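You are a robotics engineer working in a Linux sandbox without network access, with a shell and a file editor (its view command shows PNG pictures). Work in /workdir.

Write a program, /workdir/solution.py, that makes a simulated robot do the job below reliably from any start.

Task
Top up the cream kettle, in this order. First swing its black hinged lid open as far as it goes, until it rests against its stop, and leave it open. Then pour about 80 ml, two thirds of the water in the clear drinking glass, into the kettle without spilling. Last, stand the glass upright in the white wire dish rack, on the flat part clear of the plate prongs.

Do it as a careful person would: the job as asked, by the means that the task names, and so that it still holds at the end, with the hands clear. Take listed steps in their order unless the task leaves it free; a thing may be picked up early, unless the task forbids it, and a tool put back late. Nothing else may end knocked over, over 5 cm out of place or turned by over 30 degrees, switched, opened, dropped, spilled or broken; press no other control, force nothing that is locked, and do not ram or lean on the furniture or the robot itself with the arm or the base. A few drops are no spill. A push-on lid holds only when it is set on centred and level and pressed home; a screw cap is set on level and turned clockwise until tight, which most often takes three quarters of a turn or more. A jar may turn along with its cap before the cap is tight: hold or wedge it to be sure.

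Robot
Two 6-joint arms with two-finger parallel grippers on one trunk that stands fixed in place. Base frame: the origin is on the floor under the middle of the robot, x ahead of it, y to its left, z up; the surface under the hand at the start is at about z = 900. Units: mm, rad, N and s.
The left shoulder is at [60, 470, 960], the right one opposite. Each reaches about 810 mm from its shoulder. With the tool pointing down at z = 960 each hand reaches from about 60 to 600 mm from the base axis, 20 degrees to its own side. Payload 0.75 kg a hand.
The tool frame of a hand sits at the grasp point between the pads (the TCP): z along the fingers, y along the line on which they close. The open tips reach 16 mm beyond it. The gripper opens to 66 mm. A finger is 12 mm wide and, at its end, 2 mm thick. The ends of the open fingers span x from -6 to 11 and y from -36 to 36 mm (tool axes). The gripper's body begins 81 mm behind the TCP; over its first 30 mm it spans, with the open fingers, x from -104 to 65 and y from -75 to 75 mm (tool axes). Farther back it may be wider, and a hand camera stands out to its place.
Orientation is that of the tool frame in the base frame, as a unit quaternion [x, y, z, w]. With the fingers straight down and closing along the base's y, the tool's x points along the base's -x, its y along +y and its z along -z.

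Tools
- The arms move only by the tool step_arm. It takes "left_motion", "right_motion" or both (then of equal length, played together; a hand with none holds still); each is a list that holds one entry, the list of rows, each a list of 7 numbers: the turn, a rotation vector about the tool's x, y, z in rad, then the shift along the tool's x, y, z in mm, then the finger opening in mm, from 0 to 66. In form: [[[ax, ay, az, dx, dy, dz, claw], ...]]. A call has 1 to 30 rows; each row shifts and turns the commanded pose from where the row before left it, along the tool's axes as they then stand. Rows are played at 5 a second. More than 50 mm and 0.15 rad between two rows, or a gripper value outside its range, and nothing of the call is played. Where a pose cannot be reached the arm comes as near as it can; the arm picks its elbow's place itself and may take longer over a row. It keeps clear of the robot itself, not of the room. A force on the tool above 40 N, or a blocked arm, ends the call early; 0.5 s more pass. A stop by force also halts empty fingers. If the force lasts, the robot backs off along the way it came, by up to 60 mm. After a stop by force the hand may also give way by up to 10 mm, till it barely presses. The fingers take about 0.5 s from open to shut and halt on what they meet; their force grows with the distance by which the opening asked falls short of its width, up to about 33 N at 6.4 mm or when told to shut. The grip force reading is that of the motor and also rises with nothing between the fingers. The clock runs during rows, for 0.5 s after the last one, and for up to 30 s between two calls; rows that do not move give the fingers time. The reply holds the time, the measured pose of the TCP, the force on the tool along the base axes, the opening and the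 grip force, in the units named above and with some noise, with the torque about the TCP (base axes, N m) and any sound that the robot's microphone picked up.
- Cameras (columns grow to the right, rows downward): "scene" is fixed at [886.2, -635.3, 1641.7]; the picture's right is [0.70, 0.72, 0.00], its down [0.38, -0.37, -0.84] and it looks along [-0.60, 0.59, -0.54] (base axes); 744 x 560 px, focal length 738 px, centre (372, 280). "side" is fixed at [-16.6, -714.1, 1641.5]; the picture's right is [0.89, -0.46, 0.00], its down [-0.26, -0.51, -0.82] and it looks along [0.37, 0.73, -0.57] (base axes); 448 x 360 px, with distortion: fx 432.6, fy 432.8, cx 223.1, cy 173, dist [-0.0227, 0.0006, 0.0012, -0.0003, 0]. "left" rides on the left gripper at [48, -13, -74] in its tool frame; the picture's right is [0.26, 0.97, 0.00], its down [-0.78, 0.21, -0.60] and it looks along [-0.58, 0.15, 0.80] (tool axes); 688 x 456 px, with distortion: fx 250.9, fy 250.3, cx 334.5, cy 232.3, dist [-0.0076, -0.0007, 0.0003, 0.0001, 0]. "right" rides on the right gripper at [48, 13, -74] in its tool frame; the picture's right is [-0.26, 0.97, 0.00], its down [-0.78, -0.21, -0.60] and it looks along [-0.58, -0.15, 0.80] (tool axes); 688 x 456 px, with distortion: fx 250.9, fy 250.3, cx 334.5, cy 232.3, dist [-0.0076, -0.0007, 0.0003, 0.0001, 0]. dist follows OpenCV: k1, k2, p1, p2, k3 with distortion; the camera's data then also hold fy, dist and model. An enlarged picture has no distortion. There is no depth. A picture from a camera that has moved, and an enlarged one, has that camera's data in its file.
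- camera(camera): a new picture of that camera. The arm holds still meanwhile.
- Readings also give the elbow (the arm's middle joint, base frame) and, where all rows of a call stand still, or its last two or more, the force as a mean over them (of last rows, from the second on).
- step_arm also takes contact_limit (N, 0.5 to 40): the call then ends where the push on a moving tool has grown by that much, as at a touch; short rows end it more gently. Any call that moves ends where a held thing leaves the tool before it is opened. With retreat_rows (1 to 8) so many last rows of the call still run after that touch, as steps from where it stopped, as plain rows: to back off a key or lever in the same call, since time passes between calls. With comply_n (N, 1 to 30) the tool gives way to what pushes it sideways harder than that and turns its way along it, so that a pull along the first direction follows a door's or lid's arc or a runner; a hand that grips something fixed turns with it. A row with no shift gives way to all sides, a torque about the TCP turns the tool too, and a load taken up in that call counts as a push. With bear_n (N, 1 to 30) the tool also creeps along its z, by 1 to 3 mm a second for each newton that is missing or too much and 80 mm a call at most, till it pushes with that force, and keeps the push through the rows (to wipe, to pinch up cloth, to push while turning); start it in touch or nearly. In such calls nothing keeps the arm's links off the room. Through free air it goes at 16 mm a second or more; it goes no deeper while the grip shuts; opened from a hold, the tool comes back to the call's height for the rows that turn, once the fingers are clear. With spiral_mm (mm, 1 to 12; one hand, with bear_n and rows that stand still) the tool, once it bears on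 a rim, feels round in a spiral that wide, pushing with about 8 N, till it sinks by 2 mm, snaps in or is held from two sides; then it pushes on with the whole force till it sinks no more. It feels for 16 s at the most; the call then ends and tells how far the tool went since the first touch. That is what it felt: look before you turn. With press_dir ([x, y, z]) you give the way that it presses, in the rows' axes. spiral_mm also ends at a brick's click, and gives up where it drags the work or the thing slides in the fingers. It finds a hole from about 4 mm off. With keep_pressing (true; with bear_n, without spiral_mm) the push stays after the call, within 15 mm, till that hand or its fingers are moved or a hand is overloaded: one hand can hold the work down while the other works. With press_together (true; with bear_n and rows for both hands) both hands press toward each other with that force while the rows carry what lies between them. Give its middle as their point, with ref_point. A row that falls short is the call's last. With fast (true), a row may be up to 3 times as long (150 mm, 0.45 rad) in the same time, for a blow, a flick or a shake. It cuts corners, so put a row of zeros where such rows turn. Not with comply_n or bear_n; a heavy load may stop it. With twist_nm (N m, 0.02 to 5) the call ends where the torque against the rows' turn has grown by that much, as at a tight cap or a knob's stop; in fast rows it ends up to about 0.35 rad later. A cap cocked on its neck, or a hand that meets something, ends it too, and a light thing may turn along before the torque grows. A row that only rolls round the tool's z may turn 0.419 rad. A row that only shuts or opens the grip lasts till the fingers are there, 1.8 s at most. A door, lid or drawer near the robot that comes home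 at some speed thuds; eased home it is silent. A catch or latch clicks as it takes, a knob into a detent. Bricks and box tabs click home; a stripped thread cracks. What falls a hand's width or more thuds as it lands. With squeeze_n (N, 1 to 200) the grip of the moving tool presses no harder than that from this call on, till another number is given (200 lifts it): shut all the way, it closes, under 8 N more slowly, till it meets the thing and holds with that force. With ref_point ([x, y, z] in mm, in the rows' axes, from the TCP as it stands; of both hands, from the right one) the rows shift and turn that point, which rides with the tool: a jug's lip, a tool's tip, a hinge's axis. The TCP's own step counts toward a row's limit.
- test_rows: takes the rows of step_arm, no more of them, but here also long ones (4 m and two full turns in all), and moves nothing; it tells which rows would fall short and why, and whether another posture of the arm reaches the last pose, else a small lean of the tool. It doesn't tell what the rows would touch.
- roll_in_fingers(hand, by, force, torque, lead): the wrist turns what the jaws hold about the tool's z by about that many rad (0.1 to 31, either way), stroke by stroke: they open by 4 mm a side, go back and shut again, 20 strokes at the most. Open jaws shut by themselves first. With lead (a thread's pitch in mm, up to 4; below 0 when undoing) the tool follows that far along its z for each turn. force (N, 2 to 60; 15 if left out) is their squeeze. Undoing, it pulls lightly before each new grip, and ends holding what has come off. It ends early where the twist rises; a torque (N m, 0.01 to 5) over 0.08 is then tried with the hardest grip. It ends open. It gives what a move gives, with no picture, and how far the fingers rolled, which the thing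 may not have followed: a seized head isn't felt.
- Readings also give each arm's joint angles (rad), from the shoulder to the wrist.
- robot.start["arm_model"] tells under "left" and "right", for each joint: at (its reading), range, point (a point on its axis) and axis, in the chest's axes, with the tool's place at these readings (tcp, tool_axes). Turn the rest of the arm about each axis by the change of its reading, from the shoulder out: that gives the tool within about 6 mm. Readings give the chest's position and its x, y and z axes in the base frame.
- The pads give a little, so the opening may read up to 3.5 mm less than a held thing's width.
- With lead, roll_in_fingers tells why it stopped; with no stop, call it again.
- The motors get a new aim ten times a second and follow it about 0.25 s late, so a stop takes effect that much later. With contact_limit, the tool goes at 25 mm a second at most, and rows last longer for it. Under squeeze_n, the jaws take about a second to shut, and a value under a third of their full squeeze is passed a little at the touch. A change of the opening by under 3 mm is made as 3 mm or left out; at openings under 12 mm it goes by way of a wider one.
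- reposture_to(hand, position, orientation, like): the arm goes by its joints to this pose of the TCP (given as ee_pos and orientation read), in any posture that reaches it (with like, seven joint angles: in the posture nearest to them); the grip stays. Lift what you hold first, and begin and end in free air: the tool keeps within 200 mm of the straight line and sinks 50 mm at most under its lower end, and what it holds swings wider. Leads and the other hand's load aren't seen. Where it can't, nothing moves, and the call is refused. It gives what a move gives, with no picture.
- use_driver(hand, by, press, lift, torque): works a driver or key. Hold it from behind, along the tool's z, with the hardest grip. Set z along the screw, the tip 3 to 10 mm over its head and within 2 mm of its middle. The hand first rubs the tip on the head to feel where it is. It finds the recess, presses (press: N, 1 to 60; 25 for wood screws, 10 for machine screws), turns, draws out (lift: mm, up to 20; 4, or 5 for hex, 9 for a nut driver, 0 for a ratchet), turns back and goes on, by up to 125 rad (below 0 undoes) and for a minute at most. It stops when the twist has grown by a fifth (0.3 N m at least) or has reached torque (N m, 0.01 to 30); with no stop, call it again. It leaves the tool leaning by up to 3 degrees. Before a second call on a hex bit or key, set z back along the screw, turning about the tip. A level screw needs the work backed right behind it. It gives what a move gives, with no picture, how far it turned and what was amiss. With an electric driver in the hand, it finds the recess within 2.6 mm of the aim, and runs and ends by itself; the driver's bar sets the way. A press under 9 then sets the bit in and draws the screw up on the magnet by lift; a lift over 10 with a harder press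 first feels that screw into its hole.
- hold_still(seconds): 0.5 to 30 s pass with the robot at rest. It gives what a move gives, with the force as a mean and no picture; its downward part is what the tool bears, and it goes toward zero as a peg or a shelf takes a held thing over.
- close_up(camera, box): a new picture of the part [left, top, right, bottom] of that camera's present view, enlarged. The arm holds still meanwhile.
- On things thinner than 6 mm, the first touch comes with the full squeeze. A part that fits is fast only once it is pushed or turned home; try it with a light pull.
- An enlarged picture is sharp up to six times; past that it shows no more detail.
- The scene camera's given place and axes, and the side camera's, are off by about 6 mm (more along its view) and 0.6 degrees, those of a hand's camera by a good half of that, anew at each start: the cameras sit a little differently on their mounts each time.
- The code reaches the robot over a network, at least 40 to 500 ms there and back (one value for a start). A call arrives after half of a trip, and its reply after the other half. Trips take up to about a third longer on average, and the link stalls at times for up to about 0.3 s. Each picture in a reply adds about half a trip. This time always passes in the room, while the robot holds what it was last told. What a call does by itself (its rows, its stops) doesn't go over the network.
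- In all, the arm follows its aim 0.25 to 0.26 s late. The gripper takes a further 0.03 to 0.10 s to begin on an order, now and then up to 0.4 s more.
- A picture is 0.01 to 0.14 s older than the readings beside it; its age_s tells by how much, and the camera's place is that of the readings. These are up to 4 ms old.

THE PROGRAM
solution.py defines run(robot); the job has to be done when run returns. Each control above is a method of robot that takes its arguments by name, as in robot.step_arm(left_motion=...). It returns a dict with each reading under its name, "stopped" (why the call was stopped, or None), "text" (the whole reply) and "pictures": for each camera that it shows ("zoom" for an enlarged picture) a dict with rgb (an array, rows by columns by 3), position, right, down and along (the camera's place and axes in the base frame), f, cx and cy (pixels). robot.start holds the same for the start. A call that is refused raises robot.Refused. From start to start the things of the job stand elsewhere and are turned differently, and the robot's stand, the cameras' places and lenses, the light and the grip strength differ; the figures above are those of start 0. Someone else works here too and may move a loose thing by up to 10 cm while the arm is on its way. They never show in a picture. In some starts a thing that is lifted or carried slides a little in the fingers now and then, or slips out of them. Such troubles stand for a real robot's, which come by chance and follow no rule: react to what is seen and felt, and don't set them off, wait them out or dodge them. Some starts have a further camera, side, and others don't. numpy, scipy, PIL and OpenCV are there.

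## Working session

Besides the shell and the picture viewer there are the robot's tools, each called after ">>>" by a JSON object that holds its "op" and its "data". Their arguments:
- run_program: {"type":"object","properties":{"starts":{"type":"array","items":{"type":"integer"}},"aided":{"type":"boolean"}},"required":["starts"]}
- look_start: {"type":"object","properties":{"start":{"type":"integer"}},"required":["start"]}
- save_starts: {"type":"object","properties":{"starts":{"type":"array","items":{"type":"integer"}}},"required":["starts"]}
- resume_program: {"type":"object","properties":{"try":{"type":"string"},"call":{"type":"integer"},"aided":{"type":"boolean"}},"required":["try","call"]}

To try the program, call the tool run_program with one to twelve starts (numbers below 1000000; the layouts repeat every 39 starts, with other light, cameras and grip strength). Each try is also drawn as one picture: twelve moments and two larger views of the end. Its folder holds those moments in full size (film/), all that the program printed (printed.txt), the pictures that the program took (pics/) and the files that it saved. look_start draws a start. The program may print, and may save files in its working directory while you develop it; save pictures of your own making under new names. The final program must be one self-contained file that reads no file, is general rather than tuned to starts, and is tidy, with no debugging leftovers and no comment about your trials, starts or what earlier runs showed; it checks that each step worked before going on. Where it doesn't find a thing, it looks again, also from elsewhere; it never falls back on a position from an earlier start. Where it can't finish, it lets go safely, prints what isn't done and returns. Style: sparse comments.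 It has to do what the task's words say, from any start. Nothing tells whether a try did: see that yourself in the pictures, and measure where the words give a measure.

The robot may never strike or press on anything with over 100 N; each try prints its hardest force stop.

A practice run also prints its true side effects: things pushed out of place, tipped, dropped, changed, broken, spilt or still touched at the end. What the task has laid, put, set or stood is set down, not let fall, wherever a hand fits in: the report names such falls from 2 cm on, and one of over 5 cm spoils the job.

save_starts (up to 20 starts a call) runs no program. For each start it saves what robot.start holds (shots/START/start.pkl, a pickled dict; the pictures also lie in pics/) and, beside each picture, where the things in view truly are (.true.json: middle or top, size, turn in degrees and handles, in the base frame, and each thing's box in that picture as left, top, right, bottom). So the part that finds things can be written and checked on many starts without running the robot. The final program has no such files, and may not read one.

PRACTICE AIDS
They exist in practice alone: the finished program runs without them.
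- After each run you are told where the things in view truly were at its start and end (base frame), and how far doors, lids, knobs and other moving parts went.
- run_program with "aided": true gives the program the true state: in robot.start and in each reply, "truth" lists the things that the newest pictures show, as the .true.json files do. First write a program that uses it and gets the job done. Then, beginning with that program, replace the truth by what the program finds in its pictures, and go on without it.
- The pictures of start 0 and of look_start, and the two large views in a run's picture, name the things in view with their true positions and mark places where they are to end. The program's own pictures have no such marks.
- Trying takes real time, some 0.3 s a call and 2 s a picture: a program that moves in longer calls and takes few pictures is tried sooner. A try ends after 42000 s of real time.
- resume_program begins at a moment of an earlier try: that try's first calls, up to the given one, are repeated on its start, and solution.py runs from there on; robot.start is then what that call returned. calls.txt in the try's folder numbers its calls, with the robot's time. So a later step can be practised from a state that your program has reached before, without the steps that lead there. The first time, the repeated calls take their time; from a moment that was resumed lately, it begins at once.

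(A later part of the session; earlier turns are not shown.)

```bash
cd /workdir; wc -l src/*.py; ls runs | tail -20
```

```text
  135 src/1_core.py
  249 src/2_shapes.py
  320 src/3_vision.py
  106 src/4_find.py
  285 src/5_plan.py
  168 src/6_rig.py
  511 src/7_job.py
 1774 total
012_start13
012_start2
012_start9
013_start1
013_start2
013_start3
013_start4
013_start5
013_start6
014_start6
015_start6
016_start6
017_start1
017_start13
017_start17
017_start23
017_start28
017_start3
017_start4
017_start6
```

```bash
cd /workdir; cat src/1_core.py src/2_shapes.py
```

```text
"""Top up the kettle: open its lid, pour two thirds of the glass into it, stand the glass in the rack.

Wire models of the kettle, the glass, the rack and the fingers are fitted to the pictures. One filter
keeps their places together with the errors of the arms and cameras. Units are mm, rad and ml.
"""
import itertools
from copy import deepcopy

import cv2
import numpy as np
from scipy.ndimage import maximum_filter
from scipy.spatial.transform import Rotation

rad = np.radians
COUNTER = 900.0
EX, EY, EZ = np.eye(3)


class Trouble(Exception):
    """A step could not be finished."""


# ---------------------------------------------------------------- geometry

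def norm(v):
    return np.linalg.norm(v, axis=-1)


def unit(v):
    v = np.asarray(v, float)
    return v / np.maximum(norm(v), 1e-9)[..., None]


def wrap(angle):
    return (angle + np.pi) % (2 * np.pi) - np.pi


def vec(*parts):
    return np.stack(np.broadcast_arrays(*parts), -1).astype(float)


def grid(*axes):
    return np.stack(np.meshgrid(*axes, indexing="ij"), -1).reshape(-1, len(axes))


def spin(axis, angle):
    """Poses turned about the x, y or z axis."""
    angle = np.asarray(angle, float)
    i, j = (axis + 1) % 3, (axis + 2) % 3
    T = np.zeros(angle.shape + (4, 4))
    T[..., axis, axis] = T[..., 3, 3] = 1
    T[..., i, i] = T[..., j, j] = np.cos(angle)
    T[..., j, i] = np.sin(angle)
    T[..., i, j] = -np.sin(angle)
    return T


def shift(t):
    t = np.asarray(t, float)
    T = np.zeros(t.shape[:-1] + (4, 4)) + np.eye(4)
    T[..., :3, 3] = t
    return T


def twist(v):
    """Poses from a rotation vector and a shift."""
    v = np.asarray(v, float)
    T = shift(v[..., 3:])
    T[..., :3, :3] = Rotation.from_rotvec(v[..., :3].reshape(-1, 3)).as_matrix().reshape(T.shape[:-2] + (3, 3))
    return T


def untwist(T):
    turn = Rotation.from_matrix(T[..., :3, :3].reshape(-1, 3, 3)).as_rotvec()
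    return np.concatenate([turn.reshape(T.shape[:-2] + (3,)), T[..., :3, 3]], -1)


inv = np.linalg.inv


def place(T, points):
    return points @ np.swapaxes(T[..., :3, :3], -1, -2) + T[..., None, :3, 3]


def aim(point, heading, pitch, roll=0.0):
    """Tool pose with the fingers on a compass heading, pitched down from level."""
    return shift(point) @ spin(2, heading) @ spin(1, np.pi / 2 + np.asarray(pitch)) @ spin(2, roll)


def bearing(v):
    return np.arctan2(v[..., 1], v[..., 0])


def compass(angle):
    return vec(np.cos(angle), np.sin(angle), 0)


# ---------------------------------------------------------------- arm kinematics

SHOULDER = {"left": np.array([60.0, 470, 960]), "right": np.array([60.0, -470, 960])}
OTHER = {"left": "right", "right": "left"}
JOINT_LOW = np.array([-2.0, -1.6, 0.45, -2.8, 0.22, -2.8])
JOINT_HIGH = np.array([2.0, 1.13, 2.8, 2.8, 2.08, 2.8])
UPPER_ARM, FOREARM, HAND, ELBOW_KINK = 306.0, 300.0, 200.0, 0.196


def links(side, q):
    """Elbow, wrist centre and tool pose for joint angles."""
    q = np.moveaxis(q, -1, 0)
    base = shift(SHOULDER[side]) @ spin(2, q[0])
    elbow = base @ spin(1, q[1] + ELBOW_KINK) @ shift(UPPER_ARM * EZ)
    wrist = elbow @ spin(1, q[2] - ELBOW_KINK) @ shift(FOREARM * EZ)
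    tool = wrist @ spin(2, q[3]) @ spin(1, q[4]) @ spin(2, q[5]) @ shift(HAND * EZ)
    return elbow[..., :3, 3], wrist[..., :3, 3], tool


def forward(side, q):
    return links(side, q)[2]


def inverse(side, T):
    """Joint angles with the elbow up and the wrist bent forward; out of reach, the elbow is straight."""
    w = T[..., :3, 3] - HAND * T[..., :3, 2] - SHOULDER[side]
    yaw = bearing(w)
    bend = np.arccos(np.clip((norm(w) ** 2 - UPPER_ARM ** 2 - FOREARM ** 2) / (2 * UPPER_ARM * FOREARM), -1, 1))
    lean = np.arctan2(norm(w[..., :2]), w[..., 2]) - np.arctan2(FOREARM * np.sin(bend), UPPER_ARM + FOREARM * np.cos(bend))
    M = spin(1, -lean - bend) @ spin(2, -yaw) @ T
    return vec(yaw, lean - ELBOW_KINK, bend + ELBOW_KINK, np.arctan2(M[..., 1, 2], M[..., 0, 2]),
               np.arccos(np.clip(M[..., 2, 2], -1, 1)), np.arctan2(M[..., 2, 1], -M[..., 2, 0]))


def joint_room(q):
    return np.minimum(q - JOINT_LOW, JOINT_HIGH - q).min(-1)


# ---------------------------------------------------------------- shapes
# Kettle frame: on the counter under its axis, x toward the handle. Rack frame: flat part at x < 0.

KETTLE_Z = np.array([0, 25, 110, 185, 196.0])
KETTLE_R = np.array([79, 78.5, 69.2, 60.4, 60])
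KETTLE_TOP, KETTLE_MOUTH = 196.0, 54.0
HANDLE = np.array([[64, 0, 176], [99, 0, 179], [116, 0, 169], [122, 0, 156], [125, 0, 110], [127.5, 0, 66],
                   [116, 0, 45], [84, 0, 37.0]])
SWITCH = np.array([[70, -85, 22.0]])
SPOUT = np.array([[-45, 35, 197], [-57, 20, 197], [-75, 5, 197], [-75, -5, 197], [-57, -20, 197], [-45, -35, 197.0]])
SPOUT_RIM = np.array([-57, 21, 197.0])
HINGE = np.array([61.5, 0, 199])
KNOB = np.array([-13, 0, 222.0])
LID_R, LID_CUT, LID_OPEN = 58.7, -43.5, rad(82)

GLASS_Z = np.array([0, 5, 12, 22, 30, 40, 50, 60, 70, 85, 100, 112.0])
GLASS_R = np.array([24.5, 26, 25, 22.8, 23.5, 26, 28, 29.2, 29.6, 29.6, 29.3, 28.8])
GLASS_H, RIM_R, WALL, GLASS_FLOOR = 112.0, 28.1, 1.8, 12.0

RACK_RAILS = [(157, 207, 126, 6), (155, 205, 77, 4), (151.6, 201.5, 26, 5)]
RACK_WIRES = [-175, -145, -95, -65, -35, -5, 25, 55, 85, 115, 145, 175]
RACK_SPINES = [-87.6, -2.7, 100]
RACK_FLOOR, PRONG_TOP = 27.5, 96.0

BRIGHT_LINE, DARK_LINE, STEP, ANY_STEP = range(4)


def marks(points, along, kind, width=0.0, bright=0.0):
    """Rows of point, tangent, direction of the brighter side, kind and line width."""
    n = len(points)
    return np.column_stack([points, np.broadcast_to(unit(along), (n, 3)), np.broadcast_to(bright, (n, 3)),
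                            np.full(n, kind), np.full(n, width)])


def moved(T, m):
    R = T[:3, :3].T
    return np.column_stack([place(T, m[:, :3]), m[:, 3:6] @ R, m[:, 6:9] @ R, m[:, 9:]])


def line(a, b, n, *style):
    return marks(np.linspace(a, b, n), np.subtract(b, a), *style)


def ring(r, z, angles, kind, width=0.0, outward=0.0, upward=0.0):
    c, s = np.cos(angles), np.sin(angles)
    return marks(vec(r * c, r * s, z), vec(-s, c, 0), kind, width, vec(outward * c, outward * s, upward))


def flanks(eye, r, z, kind, width=0.0):
    """The two outlines of a turned body as seen from the eye."""
    slope = np.gradient(r, z)
    cosine = (r + slope * (eye[2] - z)) / max(norm(eye[:2]), 1)
    sides = []
    for sign in (1, -1):
        a = bearing(eye) + sign * np.arccos(np.clip(cosine, -1, 1))
        c, s = np.cos(a), np.sin(a)
        sides.append(marks(vec(r * c, r * s, z), vec(slope * c, slope * s, 1), kind, width)[abs(cosine) < 0.9])
    return np.vstack(sides)


def polyline(corners, n):
    t = np.linspace(0, len(corners) - 1, n)
    return vec(*[np.interp(t, range(len(corners)), c) for c in corners.T])


def lid_pose(angle):
    return shift(HINGE) @ spin(1, angle) @ shift(-HINGE)


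def kettle_body_marks(eye):
    around = rad(np.arange(0, 360, 6))
    near = around[np.cos(around - bearing(eye)) > 0.15]
    z = np.arange(25, 186, 7.0)
    return np.vstack([ring(78.9, 15.2, near, STEP, upward=1), ring(78.9, 2.6, near, STEP, upward=-1),
                      flanks(eye, np.interp(z, KETTLE_Z, KETTLE_R), z, ANY_STEP),
                      ring(59.4, 191, near[abs(near - np.pi) > 0.8], STEP, upward=-1)])


def handle_marks(eye):
    centre = polyline(HANDLE, 26)[1:-1]
    along = np.gradient(centre, axis=0)
    out = unit(np.cross(along, eye - centre))
    clear = abs((unit(along) * unit(eye - centre)).sum(1)) < 0.85
    return np.vstack([marks(centre + 11.5 * s * out, along, STEP, 0, s * out)[clear] for s in (1, -1)])


def spout_marks():
    edge = polyline(SPOUT, 14)
    along = np.gradient(edge, axis=0)
    return marks(edge, along, STEP, 0, np.cross(along, EZ))


def lid_marks(eye, raised):
    around = rad(np.r_[20:140:5, 225:345:5])
    if not raised:
        return ring(LID_R, 198.7, around[np.cos(around - bearing(eye)) < 0.15], STEP, outward=1)
    return np.vstack([ring(LID_R, 199, around, STEP, outward=1),
                      line([LID_CUT, -34, 200], [LID_CUT, 34, 200], 14, STEP, 0, -EX)])


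def glass_marks(eye):
    z = np.arange(36, 108, 3.0)
    around = rad(np.arange(0, 360, 5))
    near = around[np.cos(around - bearing(eye)) > 0.3]
    return np.vstack([ring(RIM_R, GLASS_H - 0.8, around, DARK_LINE, 1.6),
                      flanks(eye, np.interp(z, GLASS_Z, GLASS_R) - 0.6, z, DARK_LINE, 1.2),
                      ring(GLASS_R[0], 0.5, near, ANY_STEP)])


def rack_marks():
    parts = []
    for (a, b, z, d), s in itertools.product(RACK_RAILS, (1, -1)):
        parts += [line([s * a, -180, z], [s * a, 180, z], 20, BRIGHT_LINE, d),
                  line([-130, s * b, z], [130, s * b, z], 14, BRIGHT_LINE, d)]
    for y in RACK_WIRES:
        parts.append(line([-135, y, 26], [135, y, 26], 8, BRIGHT_LINE, 3))
        parts += [line([s * 152, y, 45], [s * 155, y, 112], 3, BRIGHT_LINE, 3) for s in (1, -1)]
        if -100 < y < 120:
            parts.append(line([25, y, 93.6], [75, y, 93.6], 3, BRIGHT_LINE, 3))
    return np.vstack(parts + [line([x, -190, 22], [x, 190, 22], 14, BRIGHT_LINE, 3.5) for x in RACK_SPINES])


RACK_MARKS = rack_marks()

# One finger in the tool frame, y counted from its pad: the ends of its inner edge, its outer edge and its tip.
FINGER_EDGES = np.array([[-1.78, -0.17, 14.4], [-15.77, 3.69, -25], [8.46, 2.65, 13.1], [15.58, 15.9, -20],
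                         [-0.75, -0.21, 15.17], [6.05, -0.08, 15.51]])
FINGER_HULL = np.array([[-2, 0, 16], [11, 0, 16], [11, 2.5, 16], [-28, 5, -50], [-28, 28, -50], [31, 5, -47],
                        [34, 5, -60], [34, 29, -60], [31, 29, -45], [-25, 5, -76], [-25, 29, -76], [30, 5, -76]])


def both_fingers(points, opening):
    return [(points + [0, opening / 2, 0]) * [1, s, 1] for s in (1, -1)]


def finger_marks(opening):
    parts = []
    for s, (a, b, c, d, e, f) in zip((1, -1), both_fingers(FINGER_EDGES, opening)):
        parts += [line(a, b, 20, STEP, 0, -s * EY), line(c, d, 20, STEP, 0, EX + s * EY), line(e, f, 6, STEP, 0, EZ)]
    return np.vstack(parts)


def hand_balls(side, opening):
    """The hand as balls (x, y, z, radius) in the tool frame; the first six are the finger ends."""
    tips = [[4, 1, 10, 6], [3, 2, 0, 8], [3, 4, -11, 10]]
    roots = [[x * k, y, z, r] for y, z, r, k in ((9, -24, 11, 9), (14, -40, 13, 14), (16, -56, 14, 17), (16, -70, 14, 14))
             for x in (-1, 1.1)]
    balls = [[x, s * (y + opening / 2), z, r] for part in (tips, roots) for x, y, z, r in part for s in (1, -1)]
    balls += [[x, y, -90, 18] for x in (-10, 10) for y in (-64, -42, -20, 0, 20, 42, 64)]
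    lens = -13 if side == "left" else 13
    balls += [[55, lens, -84, 14], [33, lens, -87, 10], [-12, 0, -112, 32], [-50, 0, -122, 18]]
    balls += [[x, y, z, 22] for x, z in ((-96, -113), (-78, -122)) for y in (-9, 9)]
    return np.array(balls + [[0, 0, z, 36] for z in (-145, -175, -205)], float)


GLASS_BALLS = np.array([[(r - 5) * np.cos(a), (r - 5) * np.sin(a), z, 6]
                        for z, r in ((5, 26), (25, 24), (45, 27), (60, 29.5), (75, 29.6), (90, 29.6), (107, 29))
                        for a in rad(np.arange(0, 360, 45))])


def arm_balls(side, q, opening, load=None):
    """Centres and radii of the balls that cover an arm, and the glass that it holds at the pose `load`."""
    elbow, wrist, tool = links(side, q)
    balls = hand_balls(side, opening)
    if load is not None:
        balls = np.vstack([balls, np.column_stack([place(load, GLASS_BALLS[:, :3]), GLASS_BALLS[:, 3]])])
    t = np.linspace(0, 1, 8)[:, None]
    centres = [place(tool, balls[:, :3]), wrist[..., None, :] + t * (elbow - wrist)[..., None, :],
               elbow[..., None, :] + t[1:6] * (SHOULDER[side] - elbow)[..., None, :]]
    return np.concatenate(centres, -2), np.r_[balls[:, 3], np.full(13, 38.0)]


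def outside(*gaps):
    """Signed distance to a box-like solid from the gaps along its axes."""
    gaps = np.stack(np.broadcast_arrays(*gaps), -1)
    return norm(np.maximum(gaps, 0)) + np.minimum(gaps.max(-1), 0)


def kettle_distance(p):
    x, y, z = np.moveaxis(p, -1, 0)
    body = outside(np.hypot(x, y) - np.interp(z, KETTLE_Z, KETTLE_R), z - KETTLE_TOP - 1)
    spout = outside(np.hypot(x + 62, y) - 20, abs(z - 180) - 17)
    grip = outside(abs(x - 90) - 38, abs(y) - 1, abs(z - 108) - 71) - 11
    return np.minimum(np.minimum(body, spout), np.minimum(grip, norm(p - SWITCH[0]) - 30))


def lid_distance(p, angle, knob=True):
    p = p - HINGE
    c, s = np.cos(angle), np.sin(angle)
    p = vec(c * p[..., 0] - s * p[..., 2], p[..., 1], s * p[..., 0] + c * p[..., 2]) + HINGE
    r = norm(p[..., :2])
    disc = outside(r - LID_R, LID_CUT - p[..., 0], p[..., 2] - np.interp(r, [0, 30, 59], [208, 206, 201]), 194 - p[..., 2])
    return np.minimum(disc, norm(p - KNOB) - 13) if knob else disc


def glass_distance(p):
    return outside(norm(p[..., :2]) - GLASS_R.max(), p[..., 2] - GLASS_H)


def rack_distance(p):
    x, y, z = np.moveaxis(p, -1, 0)
    fence = outside(abs(outside(abs(x) - 136, abs(y) - 186) - 19) - 5, z - 129)
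    prongs = outside(abs(x - 49) - 54, abs(y - 10) - 107, z - PRONG_TOP)
    return np.minimum(np.minimum(fence, prongs), outside(abs(x) - 168, abs(y) - 223, z - RACK_FLOOR))


# ---------------------------------------------------------------- water

def bore(z):
    return np.interp(z, GLASS_Z, GLASS_R) - WALL


def volume_below(point, tilt):
    """How much of the tilted glass's inside lies lower than a point of it."""
    size = 1.5
    across = np.arange(-30, 30, size) + size / 2
    cells = grid(across, across, np.arange(GLASS_FLOOR + size / 2, GLASS_H, size))
    depth = (cells[norm(cells[:, :2]) < bore(cells[:, 2])] - point) @ [np.sin(tilt), 0, -np.cos(tilt)]
    return np.clip(depth / size + 0.5, 0, 1).sum() * size ** 3 / 1000


TILTS = rad(np.arange(100, 10, -2.0))
CAPACITY = [volume_below([bore(GLASS_H), 0, GLASS_H], tilt) for tilt in TILTS]
WEIR = 0.03  # the flow over the lip in ml a second, per square of the ml above it
ROW_TIME = 0.2


def pouring_tilts(volume, keep):
    """The tilt at which water starts to run, and the tilts, row by row, that leave `keep` in the glass.

    A trickle would cling to the glass and drip off beside the kettle, so the pour is brisk and ends sharply.
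    """
    onset = np.interp(volume, CAPACITY, TILTS)
    ready = onset - rad(12)

    def rows(last):
        out = np.linspace(ready + rad(2), last, 1 + int((last - ready) / rad(4)))
        return np.r_[ready, out, [last] * 3, np.arange(last - rad(8), ready, -rad(8)), ready, ready]

    def kept(last):
        left = volume
        for capacity in np.interp(-rows(last), -TILTS, CAPACITY):
            excess = max(left - capacity, 0)
            left -= excess - excess / (1 + WEIR * excess * ROW_TIME)
        return left

    return onset, rows(min(np.arange(onset, rad(95), rad(0.25)), key=lambda last: abs(kept(last) - keep)))
```

```bash
cd /workdir; cat src/3_vision.py src/4_find.py
```

```text
# ---------------------------------------------------------------- pictures

def sample(image, u):
    """Image values at pixel positions of any shape."""
    flat = u.reshape(-1, 2).astype(np.float32)
    flat = np.pad(flat, ((0, -len(flat) % 1024), (0, 0))).reshape(-1, 1024, 2)
    values = cv2.remap(image, flat, None, cv2.INTER_LINEAR, borderMode=cv2.BORDER_REPLICATE)
    return values.reshape((-1,) + image.shape[2:])[:u[..., 0].size].reshape(u.shape[:-1] + image.shape[2:])


def camera_pose(picture):
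    U, _, V = np.linalg.svd(np.column_stack([picture["right"], picture["down"], picture["along"]]))
    T = shift(picture["position"])
    T[:3, :3] = U @ V
    return T


class View:
    """A picture without distortion, with the joint angles and openings of both arms at its time."""

    def __init__(self, camera, picture, joints, openings):
        self.camera, self.joints, self.openings = camera, joints, openings
        self.told = camera_pose(picture)
        self.f, self.centre = picture["f"], np.array([picture["cx"], picture["cy"]])
        self.rgb = np.ascontiguousarray(picture["rgb"])
        if picture.get("dist") is not None:
            K = np.array([[self.f, 0, self.centre[0]], [0, self.f, self.centre[1]], [0, 0, 1]])
            lens = K.copy()
            lens[1, 1] = picture.get("fy", self.f)
            self.rgb = cv2.undistort(self.rgb, lens, np.array(picture["dist"], float), None, K)
        self.size = np.array(self.rgb.shape[1::-1])
        grey = self.rgb.astype(np.float32).mean(2)
        self.log = np.log(cv2.GaussianBlur(grey, (0, 0), 0.7) + 0.1 * np.percentile(grey, 75) + 1)
        self.slopes = {}

    def pixels(self, p):
        return self.centre + self.f * p[..., :2] / np.maximum(p[..., 2:], 1)

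    def shows(self, p, border=4):
        u = self.pixels(p)
        return (p[..., 2] > 25) & (u > border).all(-1) & (u < self.size - border).all(-1)

    def normals(self, p, along, bright):
        """Pixel positions of marks and their normals, which point to the brighter side."""
        u = self.pixels(p)
        t = unit(self.pixels(p + along) - u)
        n = np.stack([-t[..., 1], t[..., 0]], -1)
        return u, n * np.where(((self.pixels(p + bright) - u) * n).sum(-1) < 0, -1, 1)[..., None]

    def support(self, poses, m, blur):
        """How well marks lie on lines and edges, for many poses in the camera's frame."""
        if blur not in self.slopes:
            gy, gx = np.gradient(cv2.GaussianBlur(self.log, (0, 0), blur) * blur)
            (hxy, hxx), hyy = np.gradient(gx * blur), np.gradient(gy * blur)[0]
            self.slopes[blur] = np.dstack([gx, gy]), np.dstack([hxx, hxy, hyy])
        scores, kind = [], m[:, 9]
        for T in np.array_split(poses, 1 + len(poses) * len(m) // 200000):
            R = np.swapaxes(T[:, :3, :3], 1, 2)
            p = place(T, m[:, :3])
            u, n = self.normals(p, m[:, 3:6] @ R, m[:, 6:9] @ R)
            step = (sample(self.slopes[blur][0], u) * n).sum(-1)
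            bend = (sample(self.slopes[blur][1], u) * vec(n[..., 0] ** 2, 2 * n[..., 0] * n[..., 1], n[..., 1] ** 2)).sum(-1)
            response = np.choose(kind.astype(int), [-bend / 0.04, bend / 0.02, step / 0.12, abs(step) / 0.08])
            scores.append((np.tanh(response) * self.shows(p)).mean(1))
        return np.concatenate(scores)

    def match(self, m, reach):
        """For marks in the camera's frame: the best fitting pixel within reach, the normal, and a weight."""
        u, n = self.normals(m[:, :3], m[:, 3:6], m[:, 6:9])
        t = np.stack([n[:, 1], -n[:, 0]], -1)[:, None]
        half = m[:, 10:] * self.f / np.maximum(m[:, 2:3], 1) / 2
        s = np.arange(-reach, reach + 0.1, 0.5)

        def profile(offset):
            at = u[:, None] + (s + offset)[..., None] * n[:, None]
            return sample(self.log, np.stack([at - 1.5 * t, at, at + 1.5 * t])).mean(0)

        middle = (profile(0.4 * half) + profile(-0.4 * half)) / 2
        a, b = profile(half + 1.3), profile(-half - 1.3)
        high, low = np.maximum(a, b), np.minimum(a, b)
        response = np.choose(m[:, 9:10].astype(int), [middle - 0.7 * high - 0.3 * low, 0.7 * low + 0.3 * high - middle,
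                                                      a - b, high - low])
        best = (np.minimum(response, 0.2 + 0.2 * response) * np.exp(-0.5 * (s / reach) ** 2)).argmax(1)
        best, rows = np.clip(best, 1, len(s) - 2), np.arange(len(m))
        before, peak, after = (response[rows, best + k] for k in (-1, 0, 1))
        offset = s[best] + 0.5 * np.clip(0.5 * (before - after) / np.minimum(before - 2 * peak + after, -1e-6), -1, 1)
        return u + offset[:, None] * n, n, np.clip((peak - 0.025) / 0.08, 0, 1)


# ---------------------------------------------------------------- what is known of the room and the robot

SPREADS = {"left": np.r_[rad([0.9, 0.5, 0.5, 3, 1.6, 2.3]), 5, 5, 4], "left lens": np.r_[rad([0.35] * 3), 4, 4, 4],
           "scene": np.r_[rad([0.5] * 3), 6, 6, 10], "jitter": np.r_[rad([0.08] * 3), 0.4, 0.4, 0.4],
           "kettle": np.array([15, 15, rad(10)]), "lid": np.array([1e-4]), "glass": np.array([15.0, 15]),
           "rack": np.array([15, 15, rad(2)]), "held": np.r_[rad([0.7, 2, 0.01]), 1.5, 0.5, 2]}
SPREADS.update({"right": SPREADS["left"], "right lens": SPREADS["left lens"], "side": SPREADS["scene"]})
SLOT = {name: slice(end - len(SPREADS[name]), end)
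        for name, end in zip(SPREADS, np.cumsum([len(s) for s in SPREADS.values()]))}
ROUGHNESS = {"body": 0.7, "kettle": 0.7, "lid": 1.0, "glass": 0.4, "held": 0.4, "rack": 0.3, "fingers": 0.2}


class World:
    """Mean and covariance of the arms' and cameras' errors and of the things' places."""

    def __init__(self):
        spread = np.concatenate(list(SPREADS.values()))
        self.x, self.P = np.zeros(len(spread)), np.diag(spread ** 2)
        self.known = set()
        self.hand, self.grip = None, None  # who holds the glass, and its pose in that tool's frame
        self.floor = COUNTER  # what the glass stands on

    def __getitem__(self, name):
        return self.x[SLOT[name]]

    def copy(self):
        return deepcopy(self)

    def reset(self, name, value=0.0, spread=None):
        k = SLOT[name]
        self.x[k], self.P[k], self.P[:, k] = value, 0, 0
        self.P[k, k] = np.diag(np.square(SPREADS[name] if spread is None else spread))
        self.known.add(name)

    def loosen(self, name, spread):
        self.P[SLOT[name], SLOT[name]] += np.diag(np.square(spread))

    def tool(self, side, q, x=None):
        """True tool pose at these joint readings."""
        e = (self.x if x is None else x)[..., SLOT[side]]
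        return shift(e[..., 6:]) @ forward(side, q + e[..., :6])

    def joints(self, side, T):
        """The joint readings at which the tool truly has the pose T."""
        return inverse(side, shift(-self[side][6:]) @ T) - self[side][:6]

    def balls(self, side, q, opening, load=None):
        centres, radii = arm_balls(side, q + self[side][:6], opening, load)
        return centres + self[side][6:], radii

    def load(self, x=None):
        """Pose of the held glass in the tool frame; it shifts about the point where it is gripped."""
        if self.grip is None:
            return None
        centre = shift(inv(self.grip)[2, 3] * EZ)
        return self.grip @ centre @ twist((self.x if x is None else x)[..., SLOT["held"]]) @ inv(centre)

    def pose(self, name, view=None, x=None):
        x = self.x if x is None else x
        if name == "fingers":
            return self.tool(view.camera, view.joints[view.camera], x)
        if name == "held":
            return self.tool(self.hand, view.joints[self.hand], x) @ self.load(x)
        if name == "lid":
            return self.pose("kettle", view, x) @ lid_pose(x[..., SLOT["lid"]][..., 0])
        v = x[..., SLOT[name if name in SLOT else "kettle"]]
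        return shift(vec(v[..., 0], v[..., 1], self.floor if name == "glass" else COUNTER)) @ spin(2, v[..., 2] if v.shape[-1] > 2 else 0)

    def eye(self, view, x=None):
        """True pose of the camera."""
        x = self.x if x is None else x
        side = view.camera
        if side not in SHOULDER:
            return view.told @ twist(x[..., SLOT[side]])
        q = view.joints[side]
        return self.tool(side, q, x) @ inv(forward(side, q)) @ view.told @ twist(x[..., SLOT[side + " lens"]])

    def relative(self, view, names, x):
        """Poses of things in the camera's frame."""
        eye = inv(self.eye(view, x))
        shaken = twist(x[..., SLOT["jitter"]]) @ eye
        on_hand = {"fingers"} | ({"held"} if view.camera == self.hand else set())
        return np.stack([(eye if name in on_hand else shaken) @ self.pose(name, view, x) for name in names], -3)

    def hidden(self, view, points, name):
        """Which points are behind the kettle, an arm or the camera's own fingers."""
        camera = self.eye(view)
        eye = camera[:3, 3]
        rays, length = unit(eye - points), norm(eye - points)
        hidden = np.zeros(len(points), bool)
        if "kettle" in self.known:
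            steps = np.arange(6, 600, 7.0)
            p = place(inv(self.pose("kettle")), points[:, None] + steps[:, None] * rays[:, None])
            inside = (norm(p[..., :2]) < np.interp(p[..., 2], KETTLE_Z, KETTLE_R) - 2) & (p[..., 2] < KETTLE_TOP)
            if name != "lid":
                inside |= lid_distance(p, self["lid"][0]) < (3 if name in ("glass", "held", "rack") else 0)
            hidden |= (inside & (steps < length[:, None])).any(1)
        for side in SHOULDER:
            if side == view.camera:
                hidden |= self.behind_fingers(view, camera, points)
                continue
            centres, radii = self.balls(side, view.joints[side], view.openings[side])
            offset = centres - points[:, None]
            depth = (offset * rays[:, None]).sum(-1)
            hidden |= ((depth > 0) & (depth < length[:, None]) & (norm(offset) ** 2 - depth ** 2 < radii ** 2)).any(1)
        return hidden

    def behind_fingers(self, view, camera, points):
        mask = np.zeros(view.log.shape, np.uint8)
        T = inv(camera) @ self.pose("fingers", view)
        for hull in both_fingers(FINGER_HULL, view.openings[view.camera]):
            p = place(T, np.linspace(hull[:, None], hull[None], 8).reshape(-1, 3))
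            cv2.fillConvexPoly(mask, cv2.convexHull(view.pixels(p[p[:, 2] > 4]).astype(np.int32)), 1)
        return sample(cv2.dilate(mask, np.ones((9, 9), np.uint8)), view.pixels(place(inv(camera), points))) > 0

    def visible_marks(self, view, name):
        """The marks of a thing that this picture should show, in the thing's own frame."""
        T, camera = self.pose(name, view), self.eye(view)
        eye = (inv(T) @ camera)[:3, 3]
        if name == "fingers":
            return finger_marks(view.openings[view.camera])
        if name == "rack":
            m = RACK_MARKS
        elif name == "body":
            m = kettle_body_marks(eye)
        elif name == "kettle":
            m = np.vstack([kettle_body_marks(eye), handle_marks(eye)])
        elif name == "ends":
            m = np.vstack([handle_marks(eye), spout_marks()])
        elif name == "lid":
            m = lid_marks(eye, self["lid"][0] > 0.15)
        else:
            m = glass_marks(eye)
        m = m[view.shows(place(inv(camera) @ T, m[:, :3]))]
        return m[~self.hidden(view, place(T, m[:, :3]), name)] if len(m) else m

    def fitted(self, view, names, tries=6):
        """A copy that has taken in the picture, with the share of each thing's marks that lie on their edges."""
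        result = self.copy()
        result.reset("jitter")
        fit = Fit(result, view, names)
        if not fit.names:
            return result, {}
        guesses = fit.guesses(tries) if tries else [(np.zeros(len(self.x)), 7)]
        best = max((fit.refine(z, reach) for z, reach in guesses), key=lambda r: r[0])
        _, z, shares, information = fit.refine(best[1], 3)
        result.x = fit.x + fit.L @ z
        result.P = fit.L @ inv(information) @ fit.L.T
        return result, shares


class Fit:
    """Fits things to one picture; z counts in standard deviations from what was known before."""

    def __init__(self, world, view, names):
        self.world, self.view, self.wanted = world, view, names
        self.x = world.x.copy()
        values, axes = np.linalg.eigh(world.P / np.outer(*[np.sqrt(np.diag(world.P))] * 2))
        self.L = np.sqrt(np.diag(world.P))[:, None] * axes * np.sqrt(np.maximum(values, 1e-12))
        self.linearise(np.zeros(len(self.x)))

    def linearise(self, z):
        self.world.x = x = self.x + self.L @ z
        seen = {name: self.world.visible_marks(self.view, name) for name in self.wanted}
        self.names = [name for name in self.wanted if len(seen[name]) >= 12]
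        self.marks = [seen[name] for name in self.names]
        if self.names:
            T = self.world.relative(self.view, self.names, np.vstack([x, x + 1e-3 * self.L.T]))
            turn = untwist(T[1:] @ inv(T[0]))[..., :3]
            self.J = np.concatenate([turn, T[1:, :, :3, 3] - T[0, :, :3, 3]], -1).transpose(1, 2, 0) / 1e-3

    def seen(self, z):
        """All marks in the camera's frame, and how their pixels move with z."""
        poses = self.world.relative(self.view, self.names, self.x + self.L @ z)
        parts, slopes = [moved(T, m) for T, m in zip(poses, self.marks)], []
        for T, m, J in zip(poses, parts, self.J):
            p = m[:, :3]
            dp = np.cross(J[:3].T, (p - T[:3, 3])[:, None]) + J[3:].T
            depth = np.maximum(p[:, 2], 25)[:, None, None]
            slopes.append(self.view.f / depth * (dp[..., :2] - dp[..., 2:] * p[:, None, :2] / depth))
        return np.vstack(parts), np.vstack(slopes)

    def guesses(self, count):
        """Starting points from a coarse search along the least certain directions."""
        zero = np.zeros(len(self.x))
        _, G = self.seen(zero)
        _, size, axes = np.linalg.svd(G.transpose(0, 2, 1).reshape(-1, len(zero)) / np.sqrt(len(G)), full_matrices=False)
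        size = size[:4][size[:4] > 1.5]
        if not len(size):
            return [(zero, 5)]
        step = 3.0
        while np.prod(2 * np.ceil(2.8 * size / step) + 1) > 12000:
            step *= 1.15
        ranges = [np.arange(-np.ceil(2.8 * s / step), np.ceil(2.8 * s / step) + 1) * step / s for s in size]
        z = grid(*ranges) @ axes[:len(size)]
        poses = self.world.relative(self.view, self.names, self.x + z @ self.L.T)
        thin = 1 + len(G) // 220
        score = sum(self.view.support(poses[:, k], m[::thin], round(0.5 * step, 1)) * len(m) / len(G)
                    for k, m in enumerate(self.marks)) - 0.002 * norm(z) ** 2
        return [(z[i], 1.5 * step) for i in peaks(score.reshape([len(r) for r in ranges]), count)] + [(zero, 8)]

    def refine(self, z, reach):
        names = self.names
        self.linearise(z)
        if not self.names:
            self.linearise(0 * z)
            return -np.inf, 0 * z, dict.fromkeys(names, 0.0), np.eye(len(z))
        owner = np.repeat(np.arange(len(self.names)), [len(m) for m in self.marks])
        rough = np.array([ROUGHNESS[name] for name in self.names])[owner]
        for reach in np.geomspace(reach, 3, 6 if reach > 3 else 3):
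            m, G = self.seen(z)
            sigma = np.hypot(0.5, rough * self.view.f / np.maximum(m[:, 2], 25))
            found, n, weight = self.view.match(m, np.ceil(max(reach, 2 * np.median(sigma))))
            weight = weight * self.view.shows(m[:, :3])
            A = (G * n[:, None]).sum(-1)
            gap = ((found - self.view.pixels(m[:, :3])) * n).sum(1) + A @ z
            for scale in (reach / 2, reach / 3, reach / 4):
                w = weight / (1 + ((gap - A @ z) / np.maximum(scale, sigma)) ** 2) ** 2 / (2 * sigma) ** 2
                information = np.eye(len(z)) + (A.T * w) @ A
                z = np.linalg.solve(information, (A.T * w) @ gap)
        good = weight * np.exp(-0.5 * ((gap - A @ z) / (1.2 * sigma)) ** 2)
        shares = {name: good[owner == k].mean() for k, name in enumerate(self.names)}
        return (good - 0.2).sum() - 0.5 * z @ z, z, shares, information


def peaks(score, count):
    """Flat indices of the highest local maxima."""
    top = np.flatnonzero(score == maximum_filter(score, 3))
    return top[np.argsort(-score.flat[top])[:count]]


# ---------------------------------------------------------------- finding things

ENOUGH = {"body": 0.4, "kettle": 0.36, "lid": 0.45, "glass": 0.33, "held": 0.25, "rack": 0.35, "fingers": 0.45}


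def likely_spots(world, view, name, turn, count):
    """The places on the counter where the picture looks most like the thing."""
    camera = world.eye(view)
    eye, by_hand = camera[:3, 3], view.camera in SHOULDER
    step = {"body": 7, "rack": 5, "glass": 3}[name]
    xs, ys = np.arange(200, 900, step), np.arange(-600, 700, step)
    spots = vec(*grid(xs, ys).T, COUNTER)
    p = place(inv(camera), spots + 100 * EZ)
    seen = view.shows(p, -60 if name == "rack" else 8) & (norm(p) < (800 if by_hand else 1800))
    if name != "rack" and "rack" in world.known:
        seen &= rack_distance(place(inv(world.pose("rack")), spots)) > 5
    if not seen.any():
        return []
    typical = np.array([350 if by_hand else 900, 0, eye[2] - COUNTER])
    if name == "rack":
        m = RACK_MARKS[::3]
    else:
        m = kettle_body_marks(typical)[::2] if name == "body" else glass_marks(typical)[:100:3]
        turn = bearing(eye - spots[seen])
    score = np.full(len(spots), -1.0)
    blur = round(max(1, 0.45 * step * view.f / np.median(p[seen, 2])), 1)
    score[seen] = view.support(inv(camera) @ shift(spots[seen]) @ spin(2, turn), m, blur)
    return [spots[i] for i in peaks(score.reshape(len(xs), len(ys)), count) if seen[i]]


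def located(world, views, name, turn=0.0):
    """A copy of the world with the thing where the pictures together show it best, or None."""
    slot = "kettle" if name == "body" else name
    trials = []
    for view in views:
        found = []
        for spot in likely_spots(world, view, name, turn, 8 if name == "rack" else 4):
            trial = world.copy()
            trial.reset(slot, [*spot[:2], turn][:len(SPREADS[slot])], [40, 40, 0.05][:len(SPREADS[slot])])
            trial, shares = trial.fitted(view, [name], 0)
            found.append((shares.get(name, 0), view, trial))
        trials += sorted(found, key=lambda t: -t[0])[:2]
    best, best_score = None, 0.12
    for share, source, trial in trials:
        score = share - ENOUGH[name]
        for view in views if score > 0 else []:
            if view is not source:
                both, shares = trial.fitted(view, [name])
                extra = shares.get(name, ENOUGH[name]) - ENOUGH[name]
                score, trial = score + extra, both if extra > 0 else trial
        if score > best_score:
            best, best_score = trial, score
    return best


def best_angle(world, views, slot, angles, names):
    """The value of the kettle's or the lid's angle that suits the pictures best."""
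    trial, scores = world.copy(), np.zeros(len(angles))
    for (k, angle), view, name in itertools.product(enumerate(angles), views, names):
        trial[slot][-1] = angle
        m, T = trial.visible_marks(view, name), trial.relative(view, [name], trial.x)
        if len(m):
            blur = np.clip(np.round(4 * view.f / norm(T[0, :3, 3] + 150 * T[0, :3, 2])) / 2, 1.5, 5)
            scores[k] += view.support(T, m, blur)[0] * (len(m) if slot == "kettle" else min(len(m), 20))
    return angles[scores.argmax()]


def held_in(world, views, score):
    """A score for the pictures of the held glass, and the world that has taken in those that suit it."""
    for view in views:
        fitted, shares = world.fitted(view, ["held"])
        share = shares.get("held", 0)
        world, score = fitted if share > ENOUGH["held"] else world, score + share
    return score, world


def water_level(world, view):
    """Height of the water in the standing glass, and how clearly its bluish surface shows there."""
    T = world.relative(view, ["glass"], world.x)[0]
    rgb = np.log(cv2.GaussianBlur(view.rgb.astype(np.float32), (0, 0), max(0.7, 0.4 * view.f / T[2, 3])) + 8)
    blue = (rgb[..., 1] + rgb[..., 2]) / 2 - rgb[..., 0]
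    levels, around = np.arange(GLASS_FLOOR + 3, GLASS_H - 8, 0.25)[:, None], rad(np.arange(0, 360, 4))
    inside, beyond = (sample(blue, view.pixels(place(T, vec(r * np.cos(around), r * np.sin(around), levels))))
                      for r in (bore(levels) - 1.8, bore(levels) + 1.8))
    score = np.tanh((inside - beyond) / 0.06).mean(1)
    return levels[score.argmax(), 0], score.max()


def bare_spots(world, views):
    """Places round the glass where some picture shows nothing but the counter."""
    centre = world.pose("glass")[:3, 3]
    spots = centre + vec(*grid(np.arange(-175, 176, 35), np.arange(-280, 141, 35)).T, 0)
    disc = vec(*grid(np.arange(-51, 52, 3), np.arange(-51, 52, 3)).T, 0)
    disc, bare = disc[norm(disc) < 52], np.zeros(len(spots), bool)
    for view in views:
        camera = inv(world.eye(view))
        smooth = cv2.GaussianBlur(view.log, (0, 0), 1.5)
        near = place(camera, centre + 1.6 * disc)
        if view.shows(near).mean() > 0.5:
            shade = np.median(sample(smooth, view.pixels(near))[view.shows(near)])
            p = place(camera, spots[:, None] + disc)
            slope = sample(np.hypot(*np.gradient(smooth)), view.pixels(p))
            bare |= (view.shows(p) & (slope < 0.025) & (abs(sample(smooth, view.pixels(p)) - shade) < 0.4)).all(1)
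    return [centre, *spots[bare]]
```

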